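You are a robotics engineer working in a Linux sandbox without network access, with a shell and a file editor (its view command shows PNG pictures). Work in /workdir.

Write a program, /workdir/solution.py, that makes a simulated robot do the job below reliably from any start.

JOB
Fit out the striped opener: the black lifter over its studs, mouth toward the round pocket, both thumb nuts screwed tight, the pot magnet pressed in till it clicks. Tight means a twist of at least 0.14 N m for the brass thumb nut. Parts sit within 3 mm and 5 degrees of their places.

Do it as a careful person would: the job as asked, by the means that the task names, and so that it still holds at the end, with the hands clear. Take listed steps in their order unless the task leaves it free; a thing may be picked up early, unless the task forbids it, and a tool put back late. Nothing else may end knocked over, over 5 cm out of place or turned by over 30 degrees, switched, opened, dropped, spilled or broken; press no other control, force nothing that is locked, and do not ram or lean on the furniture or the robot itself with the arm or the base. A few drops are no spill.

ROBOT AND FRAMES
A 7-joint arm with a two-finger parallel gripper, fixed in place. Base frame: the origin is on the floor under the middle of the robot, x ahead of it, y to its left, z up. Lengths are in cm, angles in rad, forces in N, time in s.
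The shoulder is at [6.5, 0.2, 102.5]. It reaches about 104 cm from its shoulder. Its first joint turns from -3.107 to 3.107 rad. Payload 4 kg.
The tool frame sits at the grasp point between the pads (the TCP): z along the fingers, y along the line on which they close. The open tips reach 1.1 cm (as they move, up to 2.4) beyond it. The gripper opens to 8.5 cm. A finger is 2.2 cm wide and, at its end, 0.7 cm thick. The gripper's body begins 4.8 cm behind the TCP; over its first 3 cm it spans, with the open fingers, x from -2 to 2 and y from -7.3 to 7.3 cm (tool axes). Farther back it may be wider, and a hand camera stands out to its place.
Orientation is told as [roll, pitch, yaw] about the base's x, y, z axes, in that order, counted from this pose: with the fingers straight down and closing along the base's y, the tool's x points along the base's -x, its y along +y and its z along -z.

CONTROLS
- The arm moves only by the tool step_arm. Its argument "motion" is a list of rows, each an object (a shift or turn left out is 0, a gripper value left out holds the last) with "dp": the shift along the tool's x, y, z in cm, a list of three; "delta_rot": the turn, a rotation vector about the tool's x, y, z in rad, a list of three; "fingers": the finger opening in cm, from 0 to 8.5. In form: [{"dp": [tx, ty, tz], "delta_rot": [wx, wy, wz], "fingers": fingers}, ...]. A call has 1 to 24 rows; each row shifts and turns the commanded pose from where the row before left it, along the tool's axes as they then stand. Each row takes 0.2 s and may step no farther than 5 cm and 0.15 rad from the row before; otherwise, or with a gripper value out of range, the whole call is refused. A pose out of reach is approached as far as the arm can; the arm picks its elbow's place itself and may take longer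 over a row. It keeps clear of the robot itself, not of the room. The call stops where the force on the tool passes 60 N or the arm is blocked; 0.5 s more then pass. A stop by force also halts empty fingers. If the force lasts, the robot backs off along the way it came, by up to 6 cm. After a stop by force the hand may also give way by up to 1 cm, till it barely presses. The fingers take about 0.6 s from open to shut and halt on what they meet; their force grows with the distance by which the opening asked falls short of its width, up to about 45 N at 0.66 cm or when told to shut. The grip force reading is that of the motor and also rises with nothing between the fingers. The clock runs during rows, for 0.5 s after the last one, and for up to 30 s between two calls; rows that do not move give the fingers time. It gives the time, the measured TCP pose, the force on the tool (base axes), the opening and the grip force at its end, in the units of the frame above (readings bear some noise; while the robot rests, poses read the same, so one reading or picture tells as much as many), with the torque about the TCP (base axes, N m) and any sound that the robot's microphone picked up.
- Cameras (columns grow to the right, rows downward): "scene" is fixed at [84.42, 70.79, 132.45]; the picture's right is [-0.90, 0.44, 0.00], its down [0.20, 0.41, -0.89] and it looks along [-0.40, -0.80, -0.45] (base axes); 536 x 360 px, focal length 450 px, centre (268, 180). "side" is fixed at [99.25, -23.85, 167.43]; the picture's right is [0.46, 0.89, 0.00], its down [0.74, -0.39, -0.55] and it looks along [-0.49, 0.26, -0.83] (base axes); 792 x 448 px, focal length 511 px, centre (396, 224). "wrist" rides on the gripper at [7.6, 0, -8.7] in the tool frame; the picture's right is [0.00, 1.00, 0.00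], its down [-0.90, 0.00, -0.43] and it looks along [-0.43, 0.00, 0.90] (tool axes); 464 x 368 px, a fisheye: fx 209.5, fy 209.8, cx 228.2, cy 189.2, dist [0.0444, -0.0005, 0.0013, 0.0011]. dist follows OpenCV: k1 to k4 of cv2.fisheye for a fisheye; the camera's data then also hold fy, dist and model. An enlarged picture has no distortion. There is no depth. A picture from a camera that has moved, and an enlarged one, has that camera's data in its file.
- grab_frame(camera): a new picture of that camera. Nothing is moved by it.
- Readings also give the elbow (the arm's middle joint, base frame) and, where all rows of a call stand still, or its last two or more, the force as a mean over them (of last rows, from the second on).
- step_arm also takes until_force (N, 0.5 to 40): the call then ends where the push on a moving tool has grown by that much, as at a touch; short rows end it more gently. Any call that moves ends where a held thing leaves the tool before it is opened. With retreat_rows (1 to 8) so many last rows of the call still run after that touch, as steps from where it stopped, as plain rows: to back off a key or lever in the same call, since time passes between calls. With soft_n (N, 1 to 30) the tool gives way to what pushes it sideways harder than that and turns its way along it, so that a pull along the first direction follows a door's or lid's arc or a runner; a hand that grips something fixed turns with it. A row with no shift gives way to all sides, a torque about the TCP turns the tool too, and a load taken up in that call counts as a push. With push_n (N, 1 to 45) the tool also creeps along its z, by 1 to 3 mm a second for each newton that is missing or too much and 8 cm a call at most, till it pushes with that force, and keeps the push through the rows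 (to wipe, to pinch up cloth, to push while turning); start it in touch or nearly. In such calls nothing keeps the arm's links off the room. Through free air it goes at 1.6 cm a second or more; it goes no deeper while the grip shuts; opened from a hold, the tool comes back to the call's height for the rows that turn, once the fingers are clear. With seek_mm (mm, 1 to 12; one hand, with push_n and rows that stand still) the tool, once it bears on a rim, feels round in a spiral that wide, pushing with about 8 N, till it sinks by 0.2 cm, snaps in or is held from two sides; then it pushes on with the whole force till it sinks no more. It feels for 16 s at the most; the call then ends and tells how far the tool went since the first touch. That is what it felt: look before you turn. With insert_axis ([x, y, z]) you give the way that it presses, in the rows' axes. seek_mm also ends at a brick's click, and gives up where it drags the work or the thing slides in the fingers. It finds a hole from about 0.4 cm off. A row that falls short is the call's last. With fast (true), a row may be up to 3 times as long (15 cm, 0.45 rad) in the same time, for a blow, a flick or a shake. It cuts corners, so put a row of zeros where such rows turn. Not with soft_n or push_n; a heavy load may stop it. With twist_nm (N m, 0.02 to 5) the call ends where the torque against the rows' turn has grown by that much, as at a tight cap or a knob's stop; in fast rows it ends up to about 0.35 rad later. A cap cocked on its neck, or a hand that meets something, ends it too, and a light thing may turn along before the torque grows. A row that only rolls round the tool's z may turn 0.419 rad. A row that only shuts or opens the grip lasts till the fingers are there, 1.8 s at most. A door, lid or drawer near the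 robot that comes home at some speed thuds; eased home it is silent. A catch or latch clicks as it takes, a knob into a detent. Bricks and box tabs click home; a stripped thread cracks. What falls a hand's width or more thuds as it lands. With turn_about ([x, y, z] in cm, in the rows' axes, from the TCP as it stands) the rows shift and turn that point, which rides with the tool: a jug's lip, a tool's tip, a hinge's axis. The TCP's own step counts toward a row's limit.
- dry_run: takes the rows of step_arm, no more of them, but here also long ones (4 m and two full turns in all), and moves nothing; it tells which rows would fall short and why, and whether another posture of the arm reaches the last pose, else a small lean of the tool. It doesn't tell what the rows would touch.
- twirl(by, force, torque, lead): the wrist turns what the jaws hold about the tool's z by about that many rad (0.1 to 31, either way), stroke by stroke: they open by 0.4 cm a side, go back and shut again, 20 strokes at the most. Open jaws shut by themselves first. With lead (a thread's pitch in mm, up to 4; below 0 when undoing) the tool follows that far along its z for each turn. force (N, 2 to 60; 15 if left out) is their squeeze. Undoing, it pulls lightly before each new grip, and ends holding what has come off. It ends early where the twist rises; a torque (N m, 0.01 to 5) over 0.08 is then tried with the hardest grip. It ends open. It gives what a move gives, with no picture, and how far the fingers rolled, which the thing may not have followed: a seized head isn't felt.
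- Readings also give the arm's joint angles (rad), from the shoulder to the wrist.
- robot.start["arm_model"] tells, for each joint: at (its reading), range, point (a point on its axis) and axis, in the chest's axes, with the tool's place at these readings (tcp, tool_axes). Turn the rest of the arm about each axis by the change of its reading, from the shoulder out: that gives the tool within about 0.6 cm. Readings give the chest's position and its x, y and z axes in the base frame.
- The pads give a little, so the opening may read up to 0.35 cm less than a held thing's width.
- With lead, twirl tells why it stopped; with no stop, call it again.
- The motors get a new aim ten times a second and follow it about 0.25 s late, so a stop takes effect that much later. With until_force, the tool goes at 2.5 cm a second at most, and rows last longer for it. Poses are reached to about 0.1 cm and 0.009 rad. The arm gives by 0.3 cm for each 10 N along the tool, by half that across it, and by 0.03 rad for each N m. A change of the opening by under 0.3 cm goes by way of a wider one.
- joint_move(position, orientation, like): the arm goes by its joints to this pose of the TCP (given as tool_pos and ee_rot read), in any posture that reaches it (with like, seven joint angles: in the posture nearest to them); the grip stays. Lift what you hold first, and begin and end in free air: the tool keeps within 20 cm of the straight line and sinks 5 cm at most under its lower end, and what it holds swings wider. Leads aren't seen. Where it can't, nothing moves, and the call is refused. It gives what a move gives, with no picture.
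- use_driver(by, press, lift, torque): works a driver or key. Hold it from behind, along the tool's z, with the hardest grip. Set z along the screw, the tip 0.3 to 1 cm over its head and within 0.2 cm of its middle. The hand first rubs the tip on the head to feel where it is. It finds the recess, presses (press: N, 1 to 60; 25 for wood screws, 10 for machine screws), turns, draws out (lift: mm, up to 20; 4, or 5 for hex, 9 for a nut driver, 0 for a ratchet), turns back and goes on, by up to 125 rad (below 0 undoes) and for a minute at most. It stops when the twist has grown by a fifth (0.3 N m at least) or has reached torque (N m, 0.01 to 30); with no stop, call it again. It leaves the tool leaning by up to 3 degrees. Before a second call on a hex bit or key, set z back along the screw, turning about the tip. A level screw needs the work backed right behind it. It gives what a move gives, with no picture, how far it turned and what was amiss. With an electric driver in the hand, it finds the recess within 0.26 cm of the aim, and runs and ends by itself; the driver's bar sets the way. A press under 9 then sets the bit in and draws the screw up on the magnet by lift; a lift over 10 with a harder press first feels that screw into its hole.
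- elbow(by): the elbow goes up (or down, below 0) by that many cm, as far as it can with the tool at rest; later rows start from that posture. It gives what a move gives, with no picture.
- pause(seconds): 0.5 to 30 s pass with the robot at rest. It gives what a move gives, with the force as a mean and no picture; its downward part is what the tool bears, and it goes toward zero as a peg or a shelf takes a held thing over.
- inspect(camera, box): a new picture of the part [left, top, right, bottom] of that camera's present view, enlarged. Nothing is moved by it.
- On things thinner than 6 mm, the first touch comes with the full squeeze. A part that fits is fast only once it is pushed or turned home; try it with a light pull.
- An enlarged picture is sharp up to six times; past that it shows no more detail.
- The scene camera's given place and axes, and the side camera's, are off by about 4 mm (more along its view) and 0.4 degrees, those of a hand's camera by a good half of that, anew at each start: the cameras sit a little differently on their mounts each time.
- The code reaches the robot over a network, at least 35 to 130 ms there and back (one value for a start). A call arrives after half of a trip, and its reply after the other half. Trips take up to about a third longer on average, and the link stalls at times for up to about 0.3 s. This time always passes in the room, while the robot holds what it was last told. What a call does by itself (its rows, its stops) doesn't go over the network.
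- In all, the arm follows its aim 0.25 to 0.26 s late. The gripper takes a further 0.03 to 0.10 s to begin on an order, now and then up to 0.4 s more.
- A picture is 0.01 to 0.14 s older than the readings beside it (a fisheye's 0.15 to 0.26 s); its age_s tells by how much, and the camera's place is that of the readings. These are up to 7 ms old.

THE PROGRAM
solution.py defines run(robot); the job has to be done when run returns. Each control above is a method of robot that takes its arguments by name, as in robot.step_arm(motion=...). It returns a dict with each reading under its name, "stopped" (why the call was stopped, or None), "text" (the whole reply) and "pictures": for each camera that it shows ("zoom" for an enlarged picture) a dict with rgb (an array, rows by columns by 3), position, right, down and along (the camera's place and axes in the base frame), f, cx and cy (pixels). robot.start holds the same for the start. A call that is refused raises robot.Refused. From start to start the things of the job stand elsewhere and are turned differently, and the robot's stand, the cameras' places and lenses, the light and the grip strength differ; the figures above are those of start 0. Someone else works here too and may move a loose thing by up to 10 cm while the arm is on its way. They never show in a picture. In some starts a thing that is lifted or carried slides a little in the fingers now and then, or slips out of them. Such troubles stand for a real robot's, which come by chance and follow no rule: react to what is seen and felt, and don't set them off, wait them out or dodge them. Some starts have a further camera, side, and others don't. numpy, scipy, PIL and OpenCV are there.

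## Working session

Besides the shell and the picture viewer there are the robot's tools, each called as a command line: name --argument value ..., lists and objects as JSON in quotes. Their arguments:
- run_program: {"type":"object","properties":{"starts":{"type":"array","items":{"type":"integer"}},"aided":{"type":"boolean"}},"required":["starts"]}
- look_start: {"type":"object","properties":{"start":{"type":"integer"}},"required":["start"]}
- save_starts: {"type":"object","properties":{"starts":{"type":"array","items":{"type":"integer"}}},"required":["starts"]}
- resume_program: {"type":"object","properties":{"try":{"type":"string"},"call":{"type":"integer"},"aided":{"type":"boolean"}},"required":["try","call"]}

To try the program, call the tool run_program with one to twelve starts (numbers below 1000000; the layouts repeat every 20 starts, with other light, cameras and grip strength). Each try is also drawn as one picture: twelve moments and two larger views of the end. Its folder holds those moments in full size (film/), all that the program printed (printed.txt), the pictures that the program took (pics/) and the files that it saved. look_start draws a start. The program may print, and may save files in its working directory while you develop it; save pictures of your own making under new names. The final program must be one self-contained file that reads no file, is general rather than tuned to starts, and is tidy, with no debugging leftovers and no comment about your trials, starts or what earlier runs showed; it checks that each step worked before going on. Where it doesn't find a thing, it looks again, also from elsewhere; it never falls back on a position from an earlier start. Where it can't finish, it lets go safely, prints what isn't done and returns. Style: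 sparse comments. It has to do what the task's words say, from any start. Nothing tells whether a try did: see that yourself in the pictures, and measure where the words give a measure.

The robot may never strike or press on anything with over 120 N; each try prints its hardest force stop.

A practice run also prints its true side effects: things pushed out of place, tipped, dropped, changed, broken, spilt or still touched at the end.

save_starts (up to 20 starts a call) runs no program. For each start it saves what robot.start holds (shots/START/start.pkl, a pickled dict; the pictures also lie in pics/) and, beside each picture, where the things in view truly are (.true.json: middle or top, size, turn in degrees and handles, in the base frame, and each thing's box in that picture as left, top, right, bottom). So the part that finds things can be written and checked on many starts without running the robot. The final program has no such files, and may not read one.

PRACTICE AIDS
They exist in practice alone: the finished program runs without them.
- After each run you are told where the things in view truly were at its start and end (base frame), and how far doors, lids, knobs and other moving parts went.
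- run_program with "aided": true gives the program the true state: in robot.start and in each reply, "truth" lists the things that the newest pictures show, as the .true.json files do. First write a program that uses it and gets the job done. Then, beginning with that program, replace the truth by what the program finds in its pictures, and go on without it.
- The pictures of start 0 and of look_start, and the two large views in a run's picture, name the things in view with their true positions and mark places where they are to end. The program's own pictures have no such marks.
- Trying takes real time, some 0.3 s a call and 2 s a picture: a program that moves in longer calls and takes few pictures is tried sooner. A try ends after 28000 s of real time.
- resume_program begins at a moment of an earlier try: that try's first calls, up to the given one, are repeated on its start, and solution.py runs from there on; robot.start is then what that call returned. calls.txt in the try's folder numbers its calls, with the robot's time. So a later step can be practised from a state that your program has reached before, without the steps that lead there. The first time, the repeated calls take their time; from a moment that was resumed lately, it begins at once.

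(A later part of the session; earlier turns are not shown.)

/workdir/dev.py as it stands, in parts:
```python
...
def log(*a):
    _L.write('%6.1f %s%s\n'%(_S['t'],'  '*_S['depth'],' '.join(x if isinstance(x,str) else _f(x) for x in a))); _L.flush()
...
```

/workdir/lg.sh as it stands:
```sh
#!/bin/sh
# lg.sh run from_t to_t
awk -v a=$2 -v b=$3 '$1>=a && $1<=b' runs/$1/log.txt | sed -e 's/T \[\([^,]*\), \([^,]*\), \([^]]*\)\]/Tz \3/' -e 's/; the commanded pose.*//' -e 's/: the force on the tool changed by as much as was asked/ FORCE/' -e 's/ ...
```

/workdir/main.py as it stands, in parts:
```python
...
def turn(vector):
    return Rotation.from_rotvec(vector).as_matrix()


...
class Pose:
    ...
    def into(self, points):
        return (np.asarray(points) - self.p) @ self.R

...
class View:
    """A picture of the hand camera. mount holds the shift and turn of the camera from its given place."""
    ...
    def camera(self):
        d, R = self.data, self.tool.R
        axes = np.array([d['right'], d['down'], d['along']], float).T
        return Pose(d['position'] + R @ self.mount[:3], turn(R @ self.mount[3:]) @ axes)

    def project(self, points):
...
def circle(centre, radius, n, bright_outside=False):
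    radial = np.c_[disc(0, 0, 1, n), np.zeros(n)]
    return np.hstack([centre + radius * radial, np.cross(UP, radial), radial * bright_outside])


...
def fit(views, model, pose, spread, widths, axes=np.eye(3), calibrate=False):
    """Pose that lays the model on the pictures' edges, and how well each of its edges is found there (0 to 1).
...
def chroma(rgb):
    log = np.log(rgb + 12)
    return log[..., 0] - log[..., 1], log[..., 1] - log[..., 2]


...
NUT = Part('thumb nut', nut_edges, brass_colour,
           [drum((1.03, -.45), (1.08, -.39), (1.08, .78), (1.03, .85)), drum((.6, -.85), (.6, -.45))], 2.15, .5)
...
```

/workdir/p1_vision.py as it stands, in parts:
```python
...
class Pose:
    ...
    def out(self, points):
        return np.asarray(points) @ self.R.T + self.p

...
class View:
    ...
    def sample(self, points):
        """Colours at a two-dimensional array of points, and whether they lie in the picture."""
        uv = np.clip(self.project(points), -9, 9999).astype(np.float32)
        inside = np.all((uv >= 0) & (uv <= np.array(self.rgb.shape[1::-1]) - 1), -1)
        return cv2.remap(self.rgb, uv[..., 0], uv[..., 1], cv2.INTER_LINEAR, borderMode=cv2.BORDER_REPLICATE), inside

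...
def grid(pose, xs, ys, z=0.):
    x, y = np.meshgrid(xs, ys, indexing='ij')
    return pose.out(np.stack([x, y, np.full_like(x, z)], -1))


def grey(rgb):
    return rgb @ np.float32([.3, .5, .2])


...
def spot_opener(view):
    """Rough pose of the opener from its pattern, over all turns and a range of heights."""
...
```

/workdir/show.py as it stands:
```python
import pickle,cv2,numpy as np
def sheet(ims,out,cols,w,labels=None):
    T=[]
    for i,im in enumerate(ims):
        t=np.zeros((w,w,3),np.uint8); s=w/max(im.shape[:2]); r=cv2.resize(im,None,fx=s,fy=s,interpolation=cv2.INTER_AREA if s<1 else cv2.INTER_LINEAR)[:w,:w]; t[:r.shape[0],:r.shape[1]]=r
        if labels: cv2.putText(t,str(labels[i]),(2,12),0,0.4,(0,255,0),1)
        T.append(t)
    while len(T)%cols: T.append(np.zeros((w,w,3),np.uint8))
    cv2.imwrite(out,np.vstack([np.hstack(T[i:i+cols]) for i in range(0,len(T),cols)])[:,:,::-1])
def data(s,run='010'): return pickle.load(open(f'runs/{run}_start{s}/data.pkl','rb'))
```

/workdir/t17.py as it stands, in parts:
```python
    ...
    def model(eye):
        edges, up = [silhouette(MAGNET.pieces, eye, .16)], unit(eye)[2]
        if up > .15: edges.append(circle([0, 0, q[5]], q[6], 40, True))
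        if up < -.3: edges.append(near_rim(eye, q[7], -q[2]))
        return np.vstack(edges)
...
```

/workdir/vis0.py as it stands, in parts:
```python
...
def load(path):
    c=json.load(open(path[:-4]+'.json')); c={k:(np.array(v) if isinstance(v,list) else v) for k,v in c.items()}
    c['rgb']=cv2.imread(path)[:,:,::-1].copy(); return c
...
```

```bash
cd /workdir; grep -v '^ *[0-9.]* *\. ' runs/016_start27/log.txt | awk '$1>=714' | sed -e 's/  */ /g' -e 's/, /,/g' | grep 'overlook\|< measure\|> pick\|best_fit' | cut -c1-190 | head -32; python3 - <<'E'
import pickle,cv2,numpy as np
from show import sheet
P=pickle.load(open('runs/016_start27/pics.pkl','rb'))
idx=[15,18,19,25]+[i for i,p in enumerate(P) if 714<p['t']<760][:8]
sheet([cv2.imdecode(P[i]['jpg'],1)[:,:,::-1] for i in idx],'/tmp/a.png',4,300,idx)
E
```

```text
 714.8 < best_fit [<[49.48,9.98,87.42] y-83.8 t1.7>,0.844]
 717.4 < overlook [[0.786,<[54.52,5.88,87.33] y52.2 t90.0>],[0.709,<[54.49,2.38,86.7] y89.5 t180.0>],[0.609,<[54.23,7.48,86.7] y89.5 t180.0>],[0.541,<[67.73,-18.03,84.23] y52.2 t90.0>] ..28]
 721.4 < overlook [[0.838,<[54.44,7.68,87.33] y52.2 t90.0>],[0.744,<[54.5,3.48,86.7] y89.5 t180.0>],[0.590,<[57.36,10.15,87.33] y52.2 t90.0>],[0.524,<[52.06,10.1,87.33] y52.2 t90.0>] ..45]
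 726.5 < overlook [[0.816,<[57.09,38.66,83.6] y-90.5 t0.0>],[0.388,<[67.78,25.87,84.23] y52.2 t90.0>],[0.384,<[40.59,26.99,84.23] y52.2 t90.0>],[0.367,<[54.89,27.08,87.33] y52.2 t90.0>] ..30
 731.5 < overlook [[0.758,<[54.5,3.18,86.7] y89.5 t180.0>],[0.689,<[54.24,7.58,87.33] y52.2 t90.0>],[0.630,<[51.35,9.8,87.33] y52.2 t90.0>],[0.578,<[57.55,9.75,87.33] y52.2 t90.0>] ..33]
 734.5 < overlook [[0.749,<[54.23,7.38,87.33] y52.2 t90.0>],[0.735,<[54.4,2.88,86.7] y89.5 t180.0>],[0.662,<[51.35,9.3,87.33] y52.2 t90.0>],[0.598,<[56.75,9.26,87.33] y52.2 t90.0>] ..33]
 738.0 < best_fit [<[54.25,2.96,85.79] y-1.5 t29.3>,0.585]
 747.1 < best_fit [<[54.34,3.02,86.18] y-98.3 t148.2>,0.489]
 747.1 < measure <[54.34,3.02,86.18] y-98.3 t148.2>
 747.1 > pick pot magnet <[54.34,3.02,86.18] y-98.3 t148.2> <[54.81,4.23,87.93] y72.4 t149.9> 2.450 3.750
 765.1 < overlook [[0.768,<[54.23,7.32,87.33] y52.2 t90.0>],[0.745,<[54.5,2.92,86.7] y89.5 t180.0>],[0.674,<[51.45,9.25,87.33] y52.2 t90.0>],[0.573,<[56.85,9.2,87.33] y52.2 t90.0>] ..32]
 767.9 < overlook [[0.752,<[54.4,3.12,86.7] y89.5 t180.0>],[0.666,<[54.23,7.52,87.33] y52.2 t90.0>],[0.630,<[51.35,9.65,87.33] y52.2 t90.0>],[0.545,<[57.45,9.7,87.33] y52.2 t90.0>] ..32]
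 771.6 < best_fit [<[53.7,7.53,85.86] y-89.7 t4.6>,0.327]
 780.7 < best_fit [<[55.17,7.48,87.01] y-35.8 t97.1>,0.324]
 780.7 < measure None
 785.6 < overlook [[0.769,<[54.23,7.42,87.33] y52.2 t90.0>],[0.739,<[54.5,2.92,86.7] y89.5 t180.0>],[0.674,<[51.45,9.35,87.33] y52.2 t90.0>],[0.570,<[58.74,8.59,87.33] y52.2 t90.0>] ..32]
 788.9 < best_fit [<[54.27,2.98,85.85] y-1.9 t29.5>,0.562]
 797.7 < best_fit [<[54.3,3.04,85.92] y131.0 t33.4>,0.467]
 797.7 < measure <[54.3,3.04,85.92] y131.0 t33.4>
 797.7 > pick pot magnet <[54.3,3.04,85.92] y131.0 t33.4> <[54.26,3.15,87.66] y-29.9 t145.5> 2.450 3.750
 809.4 < overlook [[0.742,<[54.5,2.93,86.7] y89.5 t180.0>],[0.729,<[54.23,7.34,87.33] y52.2 t90.0>],[0.669,<[51.35,9.36,87.33] y52.2 t90.0>],[0.607,<[56.75,9.22,87.33] y52.2 t90.0>] ..31]
 812.6 < best_fit [<[54.26,2.97,85.88] y-90.8 t30.1>,0.575]
 821.4 < best_fit [<[54.33,3.03,86.18] y-103.0 t147.9>,0.496]
 821.4 < measure <[54.33,3.03,86.18] y-103.0 t147.9>
 821.4 > pick pot magnet <[54.33,3.03,86.18] y-103.0 t147.9> <[55.45,3.99,88.08] y64.0 t147.8> 2.450 3.750
 837.7 < overlook [[0.772,<[54.23,7.44,87.33] y52.2 t90.0>],[0.738,<[54.5,2.93,86.7] y89.5 t180.0>],[0.668,<[51.35,9.36,87.33] y52.2 t90.0>],[0.603,<[56.75,9.22,87.33] y52.2 t90.0>] ..36]
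 840.5 < overlook [[0.754,<[54.4,3.13,86.7] y89.5 t180.0>],[0.645,<[51.35,9.76,87.33] y52.2 t90.0>],[0.640,<[54.23,7.54,87.33] y52.2 t90.0>],[0.531,<[57.45,9.71,87.33] y52.2 t90.0>] ..32]
 843.9 < best_fit [<[53.73,7.48,85.91] y-89.4 t8.9>,0.338]
 852.8 < best_fit [<[55.21,7.56,86.96] y66.3 t85.6>,0.337]
 852.8 < measure None
 857.9 < overlook [[0.791,<[54.33,7.33,87.33] y52.2 t90.0>],[0.740,<[54.5,2.93,86.7] y89.5 t180.0>],[0.666,<[51.35,9.26,87.33] y52.2 t90.0>],[0.593,<[56.85,9.21,87.33] y52.2 t90.0>] ..34]
 861.1 < best_fit [<[54.25,2.94,85.87] y-0.2 t29.7>,0.587]
```

View /tmp/a.png

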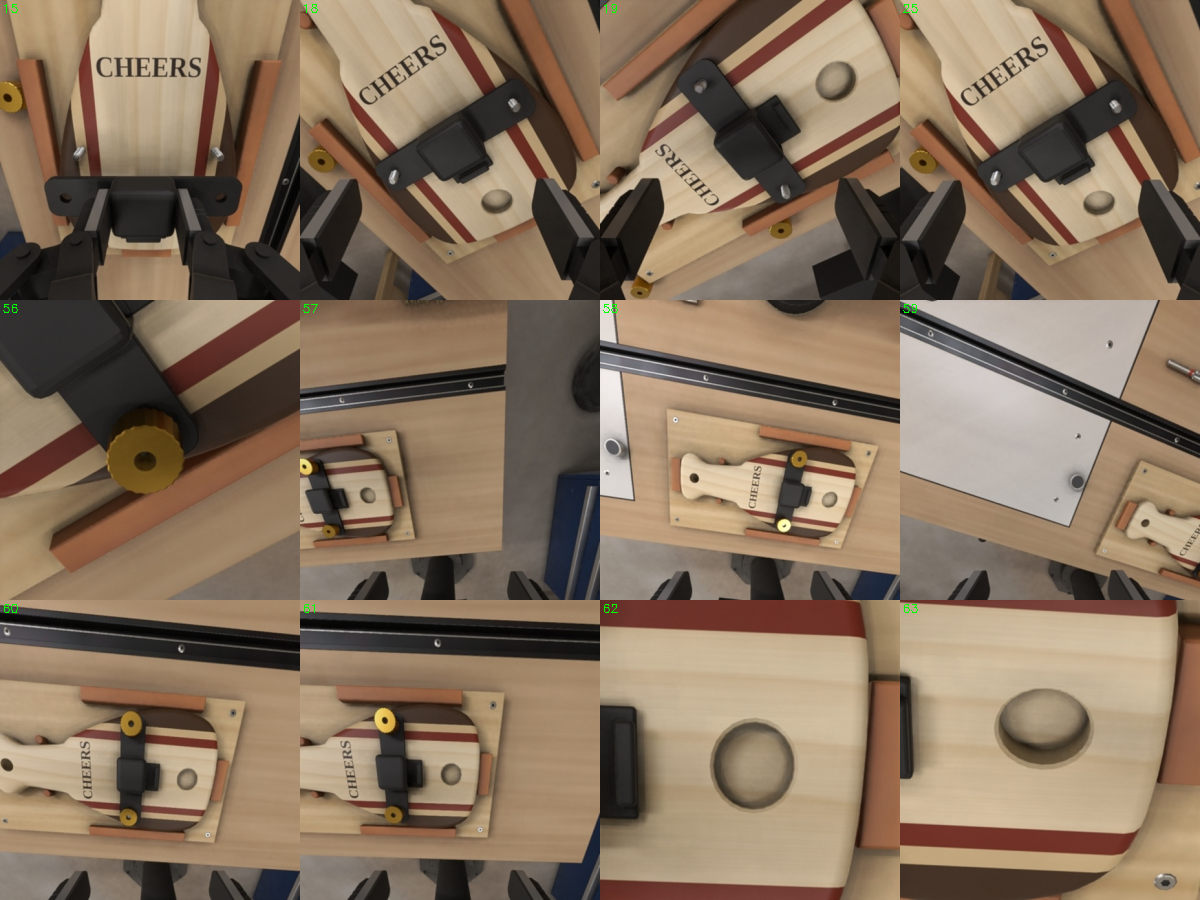

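```bash
cd /workdir; cat > summ.py <<'E'
import sys,glob,re
for d in sorted(glob.glob(f'runs/{sys.argv[1]}_start*'),key=lambda s:int(s.split('start')[1])):
    L=open(d+'/log.txt').read().split('\n'); out=[]; n=0; tq=None
    for l in L:
        if '> insert' in l: n=0
        if 'site_edges' in l: n+=1
        if '< insert' in l: out.append('ins%d'%n)
        if '> tighten' in l: tq=''
        if tq is not None and re.search(r'w 2\.\d+',l) and 'torque grew' in l: tq+='*'
        if tq is not None and re.search(r'w 0\.00',l): tq+='0'
        if '> tighten' in l: t0=float(l.split()[0])
        if '< tighten' in l: out.append('T:%s%s/%ds'%(tq[:6],l.split()[-1][0],float(l.split()[0])-t0)); tq=None
        if '> turn_over' in l: out.append('flip')
        if 'FORCED' in l: out.append('DROP')
        if 'Traceback' in l: out.append('CRASH')
    F=max(sum(float(x)**2 for x in m.group(1).split(','))**.5 for l in L for m in [re.search(r' F \[([^\]]*)\]',l)] if m)
    print(d[5:],L[-2].split()[0],'F%.0f'%F,'reach',sum('out of reach' in l for l in L),' '.join(out))
E
python3 summ.py 016; grep -n '> fit_nut' runs/016_start23/log.txt | awk '{print $2}' | tr '\n' ' '; grep -B9 '> fit_nut' runs/016_start23/log.txt | sed -e 's/j \[[^]]*\]//' -e 's/T \[[^]]*\]//' -e 's/lifter\[[^]]*\] y[-0-9]* t[0-9]*//' -e 's/  */ /g' -e 's/, /,/g' | awk '$1>150 && $1<215' | cut -c1-150; grep '> pick' runs/016_start23/log.txt | cut -c1-150
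```

```text
016_start22 964.2 F37 reach 99 ins1 ins1 T:**T/72s ins1 T:000000F/112s
016_start23 1234.9 F37 reach 83 ins1 flip ins1 T:**T/30s flip flip ins1 T:00000F/126s
016_start24 871.8 F42 reach 98 ins1 ins1 T:**T/33s ins1 T:000000F/129s
016_start25 886.1 F38 reach 97 ins1 ins1 T:**T/36s ins1 T:000000F/122s
016_start26 769.5 F4 reach 0 ins1 ins1 T:**T/32s ins1 T:**T/50s ins1
016_start27 1163.9 F4 reach 0 ins1 ins1 T:**T/32s ins1 T:**T/31s flip flip flip flip flip ins2
016_start28 774.1 F3 reach 1 ins1 ins1 T:**T/32s ins1 T:**T/37s ins1
016_start30 884.4 F41 reach 96 ins1 ins1 T:**T/31s ins1 T:000000F/126s
016_start31 798.4 F4 reach 0 ins1 ins1 T:**T/59s ins1 T:**T/56s ins1
016_start32 926.5 F38 reach 97 ins1 ins1 T:**T/36s ins1 T:000000F/132s
118.9 152.5 185.5 497.5 541.4 654.3 > > > > > > > > >  152.5 . [63.45,22.85,92.32] [0.01,0.002,-2.754] F [1.0,-2.0,0.7] w 0.020 stopped in row 10: the held thing left the tool; the commanded pose is now t
 152.5 > fit_nut [63.45,22.85,92.32] [3.55,4.91,0.0]
 177.6 . [68.53,29.87,88.91] [-0.014,0.0,-3.07] F [-0.3,-0.3,-0.3] w 3.010 
 178.4 . [68.65,29.9,88.84] [-0.014,0.0,-3.07] F [0.7,-0.9,0.6] w 3.010 
 180.1 . [68.59,29.81,86.24] [-0.012,0.0,-3.07] F [0.3,0.2,-0.5] w 3.010 
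 181.1 . [68.56,29.82,86.15] [-0.014,0.0,-3.07] F [-1.3,0.1,0.7] w 3.010 
 181.9 . [68.64,29.93,86.02] [-0.014,0.0,-3.07] F [0.0,-0.4,0.4] w 3.010 
 182.7 . [68.64,29.92,86.05] [-0.014,0.0,-3.07] F [-0.8,0.4,-0.1] w 3.010 
 183.5 . [68.58,29.84,86.06] [-0.005,-0.003,-3.07] F [1.0,1.0,1.2] w 3.010 
 184.5 . [68.59,29.85,86.06] [-0.005,-0.003,-3.07] F [1.4,-0.1,0.5] w 2.130 
 185.5 . [68.59,29.84,86.06] [-0.005,-0.003,-3.07] F [0.5,-0.2,-0.4] w 3.000 
 185.5 > fit_nut [68.6,29.95,84.24] [3.55,4.91,0.0]
  88.0   > pick  lifter <[56.39, -22.08, 84.23] y-152.3 t0.0> <[56.39, -22.08, 86.16] y27.7 t180.0> 3.800 5.100
 139.9   > pick  thumb nut <[65.27, 30.54, 84.03] y1.4 t0.0> <[65.27, 30.54, 86.07] y30.0 t180.0> 2.150 3.450
 168.6     > pick  thumb nut <[68.6, 29.95, 84.24] y-179.4 t89.5> <[68.6, 29.93, 86.06] y3.6 t179.5> 1.700 3.000
 228.0   > pick  thumb nut <[44.25, 2.19, 83.98] y-87.4 t0.0> <[43.95, 2.19, 86.02] y0.0 t180.0> 2.150 3.450
 526.6     > pick  thumb nut <[68.88, 29.88, 84.49] y-132.1 t100.2> <[68.88, 29.83, 86.21] y0.0 t178.2> 2.150 3.450
 633.5     > pick  thumb nut <[68.58, 29.89, 84.1] y147.6 t87.1> <[68.57, 29.89, 85.91] y90.5 t179.5> 2.150 3.450
 661.7   > pick  thumb nut <[62.68, 36.63, 83.63] y-3.5 t0.0> <[62.68, 36.63, 85.67] y30.0 t180.0> 2.150 3.450
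1121.0   > pick  thumb nut <[49.4, -0.01, 87.2] y-93.8 t5.8> <[49.6, -0.01, 89.28] y-89.9 t174.5> 2.150 3.450
1135.4   > pick  thumb nut <[49.37, -0.01, 87.21] y-99.3 t7.1> <[49.63, -0.01, 89.29] y90.2 t173.1> 2.150 3.450
1148.7   > pick  thumb nut <[49.36, -0.0, 87.24] y-98.8 t7.4> <[49.49, -0.15, 89.31] y39.5 t174.5> 2.150 3.450
1171.5   > pick  thumb nut <[49.31, -0.01, 87.28] y-95.0 t6.9> <[49.45, 0.11, 89.34] y-49.6 t175.2> 2.150 3.450
1184.5   > pick  thumb nut <[49.32, -0.0, 87.29] y-92.5 t6.4> <[49.36, -0.09, 89.31] y19.7 t177.3> 2.150 3.450
1197.9   > pick  thumb nut <[49.27, 0.02, 87.36] y-94.9 t6.5> <[49.33, 0.12, 89.4] y-29.7 t176.6> 2.150 3.450
1211.8   > pick  thumb nut <[49.3, -0.01, 87.32] y-90.2 t6.8> <[49.85, -0.09, 89.5] y-10.1 t165.7> 2.150 3.450
1225.7   > pick  thumb nut <[49.3, -0.01, 87.3] y-91.5 t7.6> <[49.86, 0.01, 89.51] y10.2 t165.6> 2.150 3.450
```

```bash
cd /workdir; grep -v '^ *[0-9.]* *\. ' runs/016_start23/log.txt | awk '($1>152 && $1<178)||($1>505 && $1<662)' | grep -v 'overlook\|locate\|> measure\|< measure\|None$' | sed -e 's/lifter\[[^]]*\] y[-0-9]* t[0-9]*//' -e 's/magnet\[[^]]*\] y[-0-9]* t[0-9]*//' -e 's/mb nut\[[45][^]]*\] y[-0-9]* t[0-9]*//g' -e 's/  */ /g' -e 's/, /,/g' | grep -v 'pic V[0-9]* $' | uniq -f3 | cut -c1-130 | head -40; grep opener_edges runs/016_start*/log.txt | grep '\.\.6' | sed -e 's/runs.016_//' -e 's/.log.txt.*edges//' | tr '\n' ' '; python3 - <<'E'
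import pickle,cv2,numpy as np
from show import sheet
P=pickle.load(open('runs/016_start23/pics.pkl','rb'))
idx=[i for i,p in enumerate(P) if 156<p['t']<178][-5:]+[i for i,p in enumerate(P) if 615<p['t']<660][-7:]
sheet([cv2.imdecode(P[i]['jpg'],1)[:,:,::-1] for i in idx],'/tmp/a.png',6,200,idx)
E
```

```text
 152.5 > fit_nut [63.45,22.85,92.32] [3.55,4.91,0.0]
 154.1 pic V28 mb nut[68.5,30.0,83.4] y161 t142 
 159.7 < best_fit [None,0.000]
 163.1 pic V32 mb nut[68.5,30.0,83.4] y161 t142 
 168.6 < best_fit [<[68.6,29.95,84.24] y-179.4 t89.5>,0.454]
 168.6 > turn_over thumb nut <[68.6,29.95,84.24] y-179.4 t89.5>
 168.6 > pick thumb nut <[68.6,29.95,84.24] y-179.4 t89.5> <[68.6,29.93,86.06] y3.6 t179.5> 1.700 3.000
 174.9 pic V34 mb nut[68.5,30.0,83.4] y161 t142 
 174.9 < fit [V34] nut_edges [<[68.66,29.86,84.24] y-179.2 t89.4>,m0.52/45]
 510.6 pic V58 mb nut[68.5,29.9,83.4] y164 t141 
 517.6 < best_fit [None,0.000]
 521.0 pic V62 mb nut[68.5,29.9,83.4] y164 t141 
 526.6 < best_fit [<[68.88,29.88,84.49] y-132.1 t100.2>,0.452]
 526.6 > turn_over thumb nut <[68.88,29.88,84.49] y-132.1 t100.2>
 526.6 > pick thumb nut <[68.88,29.88,84.49] y-132.1 t100.2> <[68.88,29.83,86.21] y0.0 t178.2> 2.150 3.450
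 533.0 pic V64 mb nut[68.5,29.9,83.4] y164 t141 
 533.0 < fit [V64] nut_edges [<[69.02,29.87,84.49] y-132.3 t100.2>,m0.48/79]
 541.4 > fit_nut [68.88,29.88,84.49] [3.55,-4.91,0.0]
 543.5 pic V65 mb nut[68.5,29.9,83.4] y164 t142 
 546.3 < best_fit [<[68.98,29.81,83.75] y-91.6 t7.2>,0.521]
 549.7 pic V68 mb nut[68.5,29.9,83.4] y164 t142 
 555.2 < best_fit [<[68.45,29.85,84.07] y0.6 t139.6>,0.413]
 561.1 pic V70 mb nut[68.5,29.9,83.4] y164 t142 
 588.7 < best_fit [None,0.000]
 592.3 pic V78 mb nut[68.5,29.9,83.4] y164 t142 
 597.9 < best_fit [<[69.06,29.54,83.75] y71.7 t29.8>,0.419]
 603.3 pic V80 mb nut[68.5,29.9,83.4] y164 t142 
 624.3 < best_fit [<[68.8,29.9,83.75] y-82.5 t15.6>,0.552]
 628.0 pic V87 mb nut[68.5,29.9,83.4] y164 t142 
 633.5 < best_fit [<[68.58,29.89,84.1] y147.6 t87.1>,0.452]
 633.5 > turn_over thumb nut <[68.58,29.89,84.1] y147.6 t87.1>
 633.5 > pick thumb nut <[68.58,29.89,84.1] y147.6 t87.1> <[68.57,29.89,85.91] y90.5 t179.5> 2.150 3.450
 642.9 pic V89 mb nut[68.5,29.9,83.4] y164 t142 
 642.9 < fit [V89] nut_edges [<[68.61,29.91,84.1] y147.9 t87.1>,m0.44/74]
 649.6 pic V90 mb nut[68.6,30.0,83.6] y165 t166 
 649.6 < fit [V90] nut_edges [<[68.62,29.89,84.1] y147.9 t87.1>,m0.41/57]
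 649.6 > set_down [[-1.0,0.0,0.0],[0.0,1.0,0.0],[0.0,0.0,-1.0]]
 654.3 > fit_nut [62.51,36.51,87.08] [3.55,-4.91,0.0]
 659.0 pic V91
 661.7 < best_fit [<[62.71,36.64,83.67] y-3.4 t2.6>,0.843]
start22 [<[7.7, -15.48, 74.97] y173.7 t0.0>, m0.01/1680] start22 [<[44.56, 13.6, 86.07] y-89.8 t0.0>, m0.79/1652] start23 [<[54.42, 3.56, 86.21] y-89.8 t0.0>, m0.76/1653] start24 [<[49.51, 8.65, 86.12] y-90.0 t0.0>, m0.81/1653] start25 [<[49.41, 3.5, 86.11] y-90.0 t0.0>, m0.85/1652] start26 [<[59.47, 8.58, 86.14] y-90.0 t0.0>, m0.87/1655] start27 [<[54.4, 13.54, 86.1] y-90.2 t0.0>, m0.82/1653] start28 [<[49.45, 3.51, 86.12] y-90.1 t0.0>, m0.87/1654] start30 [<[49.54, 8.59, 86.08] y-90.1 t0.0>, m0.85/1653] start31 [<[59.49, 8.56, 86.07] y-90.1 t0.0>, m0.85/1655] start32 [<[54.41, 13.59, 86.17] y-90.1 t0.0>, m0.84/1652] 
```

View /tmp/a.png

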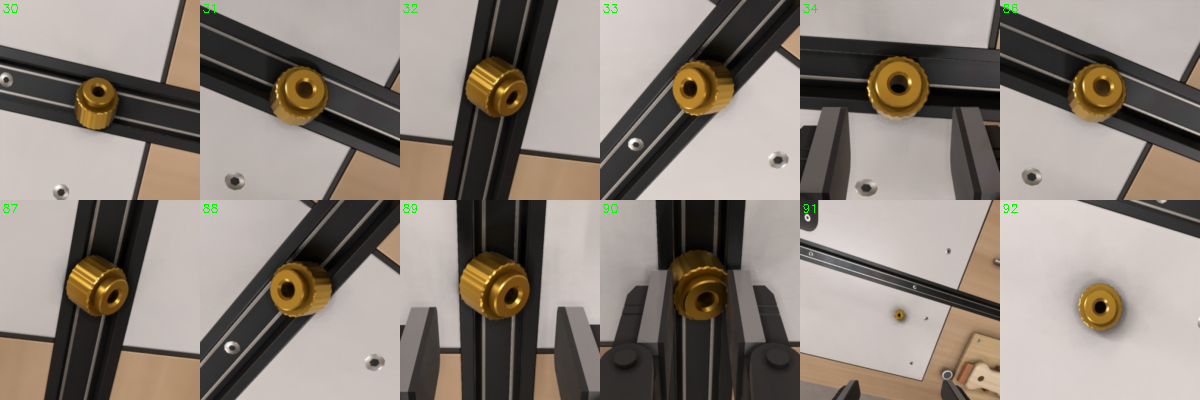

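```bash
cd /workdir
cat > ld.py <<'E'
import pickle,cv2,numpy as np
import main as M
from show import sheet
def load(run):
    P=pickle.load(open(f'runs/{run}/pics.pkl','rb'))
    return P
def V(p):
    d=dict(p); d['rgb']=cv2.imdecode(p['jpg'],1)[:,:,::-1]
    return M.View(d,M.Pose(p['tool_pos'],p['tool_rot']),p['width'],p['mount'].copy())
def opener(p): return M.Pose(*p['opener'])
def overlay(v,model,pose,size=300,r=None):
    e=model(pose.into(v.camera.p)); uv=v.project(pose.out(e[:,:3])); c=v.project(pose.p)
    r=r or int(abs(uv-c).max()*1.3); s=size/(2*r)
    A=np.float32([[s,0,size/2-s*c[0]],[0,s,size/2-s*c[1]]])
    im=cv2.warpAffine(np.ascontiguousarray(v.data['rgb']),A,(size,size),flags=cv2.INTER_CUBIC)
    for u in (uv-c)*s+size/2: cv2.circle(im,(int(round(u[0])),int(round(u[1]))),1,(0,255,255),-1)
    return im
def ff(p): return '<%s y%.0f t%.0f>'%(np.round(p.p,2).tolist(),np.degrees(p.yaw),np.degrees(p.tilt))
E
python3 - <<'E'
from ld import *
P=load('016_start23')
for i in (92,93,94,95,96): print(i,P[i]['t'],[(t['centre'],t['tilt']) for t in P[i]['truth'] if 'nut' in t['name']])
print([(t['centre'],t['tilt']) for t in P[-1]['truth'] if 'nut' in t['name']])
ims=[]
vs=[V(P[i]) for i in (92,93,94)]
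pose,m=M.fit(vs,M.NUT.edges,M.Pose([62.68,36.63,83.95],M.turn([0,np.pi,0])),[.3]*3+[.01]*3,(.3,.2,.1,.08)); print(ff(pose),m.mean())
ims+=[overlay(v,M.NUT.edges,pose) for v in vs]
vs=[V(P[i]) for i in (86,87,88,89)]
best=max((M.fit(vs,M.NUT.edges,M.Pose([68.5,29.9,83.55],M.turn(M.UP*y)@M.turn([0,2.48,0])),[.3]*3+[.3]*3,(.4,.3,.2,.1,.08)) for y in np.arange(8)*np.pi/4),key=lambda r:r[1].mean()); print(ff(best[0]),best[1].mean())
ims+=[overlay(v,M.NUT.edges,best[0]) for v in vs[1:]]
sheet(ims,'/tmp/a.png',3,330)
E
```

```text
92 659.0 []
93 661.7 []
94 664.8 []
95 671.2 [([59.4, -0.1, 87.3], 0), ([62.7, 36.6, 83.9], 180)]
96 677.8 [([59.4, -0.1, 87.3], 0), ([47.6, 0.0, 90.6], 180)]
[([59.4, -0.1, 87.3], 0), ([49.6, 0.0, 87.4], 180)]
<[62.68, 36.62, 83.99] y-180 t180> 0.6152910290864381
<[68.4, 29.89, 83.44] y-0 t144> 0.6222445594844753
```

View /tmp/a.png

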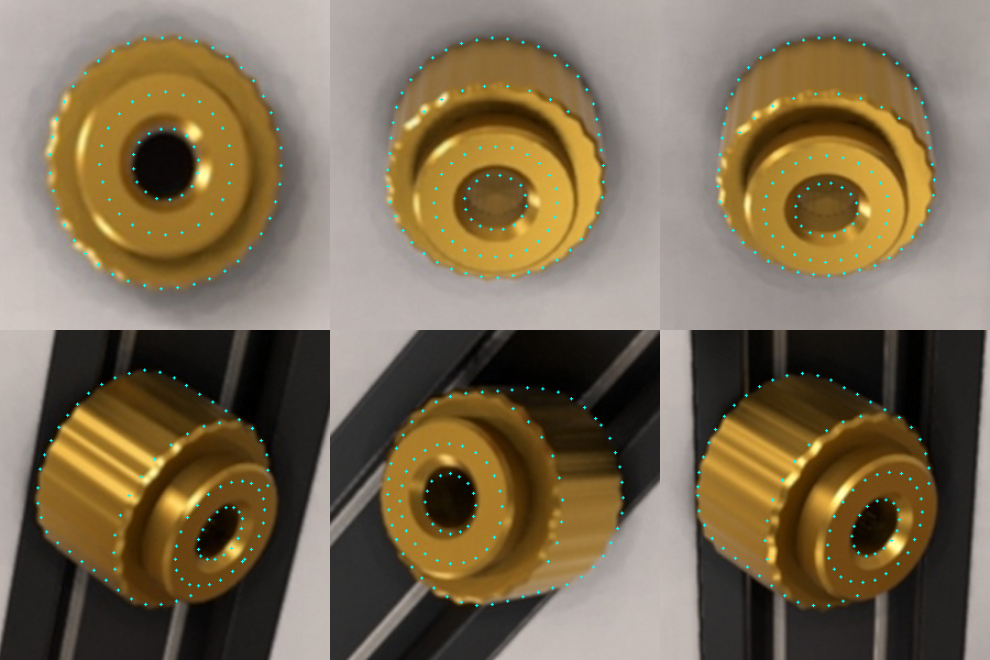

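```bash
cd /workdir; ./lg.sh 016_start22 0 70 | grep -v pic | cut -c1-140 | head -24; python3 - <<'E'
from ld import *
P=load('016_start22')
for i in (0,7): print(i,P[i]['t'],[(round(float(s),2),ff(p)) for s,p in [M.spot_opener(V(P[i]))]])
sheet([V(P[i]).data['rgb'] for i in (0,1,7)],'/tmp/a.png',3,400)
E
```

```text
 0.0 . [21.08,31.18,117.13] [0.0,0.0,0.0] F [-0.7,0.4,0.3] Tz 0.02 w 8.510  
 0.0 > find_opener 
 7.1 . [52.83,4.97,111.66] [-0.005,0.252,3.14] F [0.7,-0.1,0.9] Tz -0.03 w 8.510  
 8.3 . [52.8,4.99,111.66] [-0.003,0.252,3.14] F [0.3,-0.1,-0.8] Tz 0.01 w 8.510  
 8.3 < fit [V0] opener_edges [<[7.85,-15.54,75.44] y174.1 t0.0>,m0.02/280]
 44.5 . [5.07,-15.54,92.27] [0.004,0.1,-3.14] F [-0.3,0.3,0.1] Tz 0.0 w 8.510  
 46.2 . [4.81,-15.65,86.16] [0.003,0.449,-3.14] F [0.2,0.8,-0.3] Tz -0.04 w 8.510  
 49.5 . [6.63,-13.89,90.14] [0.0,0.045,-2.171] F [-0.4,0.0,-0.7] Tz -0.02 w 8.510  out of reach,approached as far as the arm can: row 13 (ro
 52.1 . [7.77,-23.1,88.88] [0.004,0.304,-1.576] F [-0.9,-0.8,-0.5] Tz -0.02 w 8.510  
 55.9 . [-3.69,-15.56,87.36] [-0.002,0.206,3.136] F [-0.5,0.9,1.3] Tz -0.03 w 8.510  
 60.1 . [7.78,-17.12,91.55] [0.0,-0.103,1.566] F [-0.7,-0.1,-0.9] Tz -0.02 w 8.510  
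 60.1 < fit [V1,V2,V3,V4 ..6] opener_edges [<[7.7,-15.48,74.97] y173.7 t0.0>,m0.01/1680]
 69.7 . [46.78,21.99,111.7] [0.0,0.246,-3.14] F [-0.3,0.0,0.3] Tz -0.04 w 8.510  
0 8.3 [(0.84, '<[9.2, -14.92, 76.65] y180 t0>')]
7 70.9 [(0.89, '<[44.69, 13.57, 86.04] y-90 t0>')]
```

View /tmp/a.png

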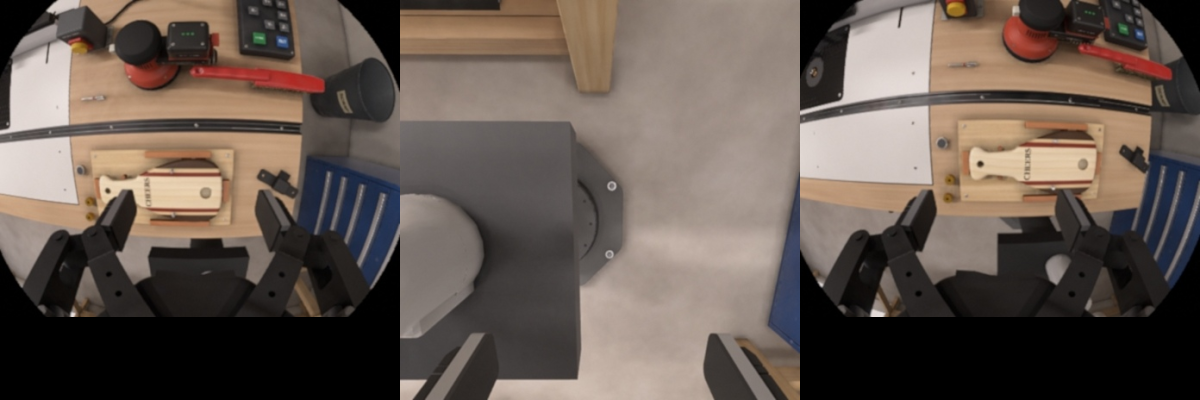

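```bash
cd /workdir; cat bundle.py | head -12 | cut -c1-200; python3 - <<'E'
from ld import *
import glob
def tone(v,c,r=.7):
    pts=c+M.grid(M.Pose([0,0,0],v.camera.R),np.linspace(-r,r,9),np.linspace(-r,r,9))
    rgb=v.sample(pts)[0]; a,b=M.chroma(rgb); return np.array([np.median(a),np.median(b),np.median(M.grey(rgb))])
for d in sorted(glob.glob('runs/01[36]_*')):
    P=load(d[5:]); ok=[p for p in P if p['opener'] is not None and p['t']>45 and p['opener'][0][2]>80]
    op=opener(ok[3]); v=V([p for p in P if p['opener'] is not None and p['opener'][0][2]>80][0])
    w=tone(v,op.out([7,0,0]),1.5); pk=tone(v,op.out([10.5,0,-.4]))
    s=''
    for p in P:
        for t in p['truth'] or []:
            if 'magnet' in t['name'] and np.linalg.norm(np.array(t['centre'])-p['position'])<17 and p['f']>700 and not s: s=np.round(tone(V(p),np.array(t['centre']))-w*[1,1,0],2)
    print(d[5:],'wood',w.round(2),'pocket',(pk-w*[1,1,0]).round(2),'magnet',s)
C=pickle.load(open('cal12.pkl','rb')); print(type(C),list(C)[:4])
from show import data
for s in (3,4,17):
    D=data(s,'012'); out=[]; w=None
    for p in D:
        v=M.View(p,M.Pose([0,0,0]),8,np.zeros(6)); T={t['name']:t for t in p['truth'] or []}
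        if w is None and 'striped opener' in T: w=tone(v,np.array(T['striped opener']['centre'])+[0,-7,.25],1.5)
        t=T.get('pot magnet')
        if t and w is not None and t['tilt']>60 and np.linalg.norm(np.array(t['centre'])-p['position'])<19 and t['centre'][2]<84.5: out.append('t%d %s'%(t['tilt'],np.round(tone(v,np.array(t['centre']))-w*[1,1,0],2).tolist()))
    print(s,w.round(2),out[:12])
E
```

```text
import time,sys
import p1_vision as P
from p1_vision import *
from show import *
np.set_printoptions(precision=3,suppress=True,linewidth=200)
def view(d,mount): return View(d,Pose(d['tool_pos'],d['tool_rot']),d['width'],mount)
def views(D,tag,mount): return [view(d,mount) for d in D if d['tag'].startswith(tag)]
def bundle(groups,mk,q,qs,widths,calibrate,spread,verbose=True):
    """groups: list of [views,pose]; mk(q)->model; qs prior sigma"""
    q=np.array(q,float); q0=q.copy(); nq=len(q); G=len(groups)
    for width in widths:
        Js=[];O=[];W=[]Traceback (most recent call last):
  File "<stdin>", line 13, in <module>
ValueError: The truth value of an array with more than one element is ambiguous. Use a.any() or a.all()
```

```bash
cd /workdir; cat > t18.py <<'E'
from ld import *
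import glob
def tone(v,c,r=.7):
    pts=c+M.grid(M.Pose([0,0,0],v.camera.R),np.linspace(-r,r,9),np.linspace(-r,r,9))
    rgb=v.sample(pts)[0]; a,b=M.chroma(rgb); return np.array([np.median(a),np.median(b),np.median(M.grey(rgb))])
for d in sorted(glob.glob('runs/01[36]_*')):
    P=load(d[5:]); ok=[p for p in P if p['opener'] is not None and p['t']>45 and p['opener'][0][2]>80]
    op=opener(ok[3]); v=V([p for p in P if p['opener'] is not None and p['opener'][0][2]>80][0])
    w=tone(v,op.out([7,0,0]),1.5); pk=tone(v,op.out([10.5,0,-.4]))
    s=None
    for p in P:
        for t in p['truth'] or []:
            if 'magnet' in t['name'] and np.linalg.norm(np.array(t['centre'])-p['position'])<17 and s is None: s=np.round(tone(V(p),np.array(t['centre']))-w*[1,1,0],2)
    print(d[5:],'wood',w.round(2),'pocket',(pk-w*[1,1,0]).round(2),'magnet',s)
from show import data
for s in (3,4,17):
    D=data(s,'012'); out=[]; w=None
    for p in D:
        v=M.View(p,M.Pose([0,0,0]),8,np.zeros(6)); T={t['name']:t for t in p['truth'] or []}
        if w is None and 'striped opener' in T: w=tone(v,np.array(T['striped opener']['centre'])+[0,-7,.25],1.5)
        t=T.get('pot magnet')
        if t and w is not None and t['tilt']>60 and np.linalg.norm(np.array(t['centre'])-p['position'])<19 and t['centre'][2]<84.5: out.append('t%d %s'%(t['tilt'],np.round(tone(v,np.array(t['centre']))-w*[1,1,0],2).tolist()))
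    print(s,w.round(2),out[:10])
E
python3 t18.py
```

```text
013_start0 wood [9.0000e-02 1.7000e-01 2.3073e+02] pocket [ 2.0000e-02 -0.0000e+00  1.8033e+02] magnet [9.0000e-02 5.0000e-02 1.3571e+02]
013_start1 wood [6.000e-02 1.300e-01 2.122e+02] pocket [ 1.0000e-02 -0.0000e+00  1.6785e+02] magnet [-6.000e-02 -1.600e-01  6.299e+01]
013_start9 wood [8.0000e-02 1.8000e-01 2.1902e+02] pocket [ 1.0000e-02 -0.0000e+00  1.6859e+02] magnet [-0.07 -0.15 53.61]
016_start22 wood [1.0000e-02 9.0000e-02 2.4862e+02] pocket [1.1000e-01 8.0000e-02 2.0795e+02] magnet [1.1000e-01 9.0000e-02 2.1702e+02]
016_start23 wood [1.1000e-01 1.6000e-01 1.9893e+02] pocket [1.0000e-02 1.0000e-02 1.4599e+02] magnet None
016_start24 wood [1.3000e-01 1.9000e-01 1.8312e+02] pocket [ -0.     0.   141.36] magnet [1.000e-01 7.000e-02 9.389e+01]
016_start25 wood [7.0000e-02 1.7000e-01 1.7445e+02] pocket [ -0.     0.   136.47] magnet None
016_start26 wood [8.0000e-02 1.5000e-01 1.8223e+02] pocket [0.00e+00 1.00e-02 1.37e+02] magnet [-0.08 -0.15 57.95]
016_start27 wood [9.0000e-02 1.7000e-01 1.8498e+02] pocket [ 0.0000e+00 -1.0000e-02  1.4257e+02] magnet [8.0000e-02 6.0000e-02 1.3665e+02]
016_start28 wood [1.200e-01 1.600e-01 1.905e+02] pocket [1.0000e-02 1.0000e-02 1.4303e+02] magnet [-7.0000e-02 -1.5000e-01  1.6834e+02]
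016_start30 wood [8.0000e-02 1.3000e-01 2.0205e+02] pocket [  0.    -0.   157.82] magnet None
016_start31 wood [1.1000e-01 1.6000e-01 2.0878e+02] pocket [3.0000e-02 1.0000e-02 1.5732e+02] magnet [-6.000e-02 -1.500e-01  6.909e+01]
016_start32 wood [9.0000e-02 2.4000e-01 2.2783e+02] pocket [5.0000e-02 1.0000e-02 1.7163e+02] magnet [-4.0000e-02 -1.3000e-01  2.3902e+02]Traceback (most recent call last):
  File "/workdir/t18.py", line 19, in <module>
    v=M.View(p,M.Pose([0,0,0]),8,np.zeros(6)); T={t['name']:t for t in p['truth'] or []}
                                                                       ~^^^^^^^^^
KeyError: 'truth'
```

```bash
cd /workdir; python3 - <<'E'
from ld import *
from show import data
np.set_printoptions(suppress=True)
def tone(v,c,r=.7):
    pts=c+M.grid(M.Pose([0,0,0],v.camera.R),np.linspace(-r,r,9),np.linspace(-r,r,9))
    rgb,ins=v.sample(pts); a,b=M.chroma(rgb); return np.array([np.median(a),np.median(b),np.median(M.grey(rgb))]) if ins.all() else None
for s in (3,4,17):
    D=data(s,'012'); out=[]; w=None
    for p in D:
        if 'position' not in p: continue
        v=M.View(p,M.Pose([0,0,0]),8,np.zeros(6)); T={t['name']:t for t in p.get('truth') or []}
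        if w is None and 'striped opener' in T: w=tone(v,np.array(T['striped opener']['centre'])+[0,-7,.25],1.5)
        t=T.get('pot magnet')
        if t and w is not None and t['tilt']>60 and np.linalg.norm(np.array(t['centre'])-p['position'])<19 and t['centre'][2]<84.5:
            k=tone(v,np.array(t['centre']))
            if k is not None: out.append('t%d %s'%(t['tilt'],np.round(k-w*[1,1,0],2).tolist()))
    print(s,w,out[:9])
E
```

```text
Traceback (most recent call last):
  File "<stdin>", line 11, in <module>
TypeError: string indices must be integers, not 'str'
```

```bash
cd /workdir; python3 - <<'E'
from show import data
D=data(3,'012'); print(len(D)); p=D[20]; print([k for k in p]); print(p.get('tag'),repr(p.get('truth'))[:300])
E
```

```text
49
['position', 'right', 'down', 'along', 'f', 'cx', 'cy', 'age_s', 'rgb', 'tag', 'tool_pos', 'tool_rot', 'width', 'truth']
side pot magnet 90 {'name': 'pot magnet', 'centre': [49.4, 22.3, 83.6], 'size': [2.5, 2.5, 1.2], 'yaw': -149.0, 'tilt': 0, 'foot_top_z': [83.0, 84.2]}
```

```bash
cd /workdir; python3 - <<'E'
from ld import *
from show import data
np.set_printoptions(suppress=True,precision=2)
def tone(v,c,r=.7):
    pts=c+M.grid(M.Pose([0,0,0],v.camera.R),np.linspace(-r,r,9),np.linspace(-r,r,9))
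    rgb,ins=v.sample(pts); a,b=M.chroma(rgb); return np.array([np.median(a),np.median(b),np.median(M.grey(rgb))]) if ins.all() else None
for s in (3,4,17):
    D=data(s,'012'); out=[]
    for p in D:
        t=p.get('truth')
        if 'position' not in p or not isinstance(t,dict): continue
        v=M.View(p,M.Pose([0,0,0]),8,np.zeros(6))
        if 'magnet' in t['name'] and t['centre'][2]<84.5:
            k=tone(v,np.array(t['centre']))
            if k is not None: out.append('t%d:%.2f,%.2f,%d'%(t['tilt'],*k))
    print(s,' '.join(out[::2][:20]))
E
```

```text
3 t0:0.02,-0.01,84 t0:0.02,-0.02,62 t0:0.02,-0.03,52 t0:0.02,-0.02,44 t0:0.04,0.03,78 t0:0.02,-0.02,58 t0:0.02,-0.02,54 t0:0.02,-0.02,70 t0:0.17,0.18,75 t0:0.02,-0.01,71 t0:0.02,-0.02,62 t0:0.02,-0.02,57 t0:0.02,-0.02,66 t0:0.19,0.20,55 t90:0.06,0.03,118 t90:0.04,0.03,77 t90:0.18,0.26,110 t90:0.17,0.22,48 t90:0.07,0.05,123 t90:0.05,0.06,110
4 t180:0.03,0.01,158 t180:0.03,0.00,124 t180:0.03,0.01,153 t180:0.06,0.06,123 t180:0.17,0.17,75 t90:0.02,-0.00,149 t90:0.03,0.00,140 t90:0.03,-0.00,145 t90:0.01,-0.02,32 t0:0.01,-0.05,78 t0:0.00,-0.06,78 t0:0.00,-0.06,78 t0:-0.00,-0.07,80 t0:0.02,-0.02,96 t0:0.01,-0.06,82 t0:0.01,-0.06,68 t0:-0.00,-0.07,90 t0:0.17,0.18,71 t90:0.07,0.05,134 t90:0.05,0.05,118
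17 t0:-0.02,-0.06,79 t0:-0.02,-0.05,77 t0:-0.02,-0.05,76 t0:-0.02,-0.05,70 t0:-0.00,-0.03,33 t90:0.01,0.00,100 t90:0.00,0.00,162 t90:-0.00,0.00,154 t90:0.00,-0.00,148 t90:-0.00,-0.00,196 t90:0.00,0.00,154 t90:0.00,0.00,154 t90:0.00,0.00,139 t90:-0.00,-0.01,67 t90:0.01,0.02,124 t90:0.01,0.01,114 t90:0.02,0.02,132 t90:0.01,0.02,102 t90:0.00,-0.00,158 t90:0.00,-0.00,135
```

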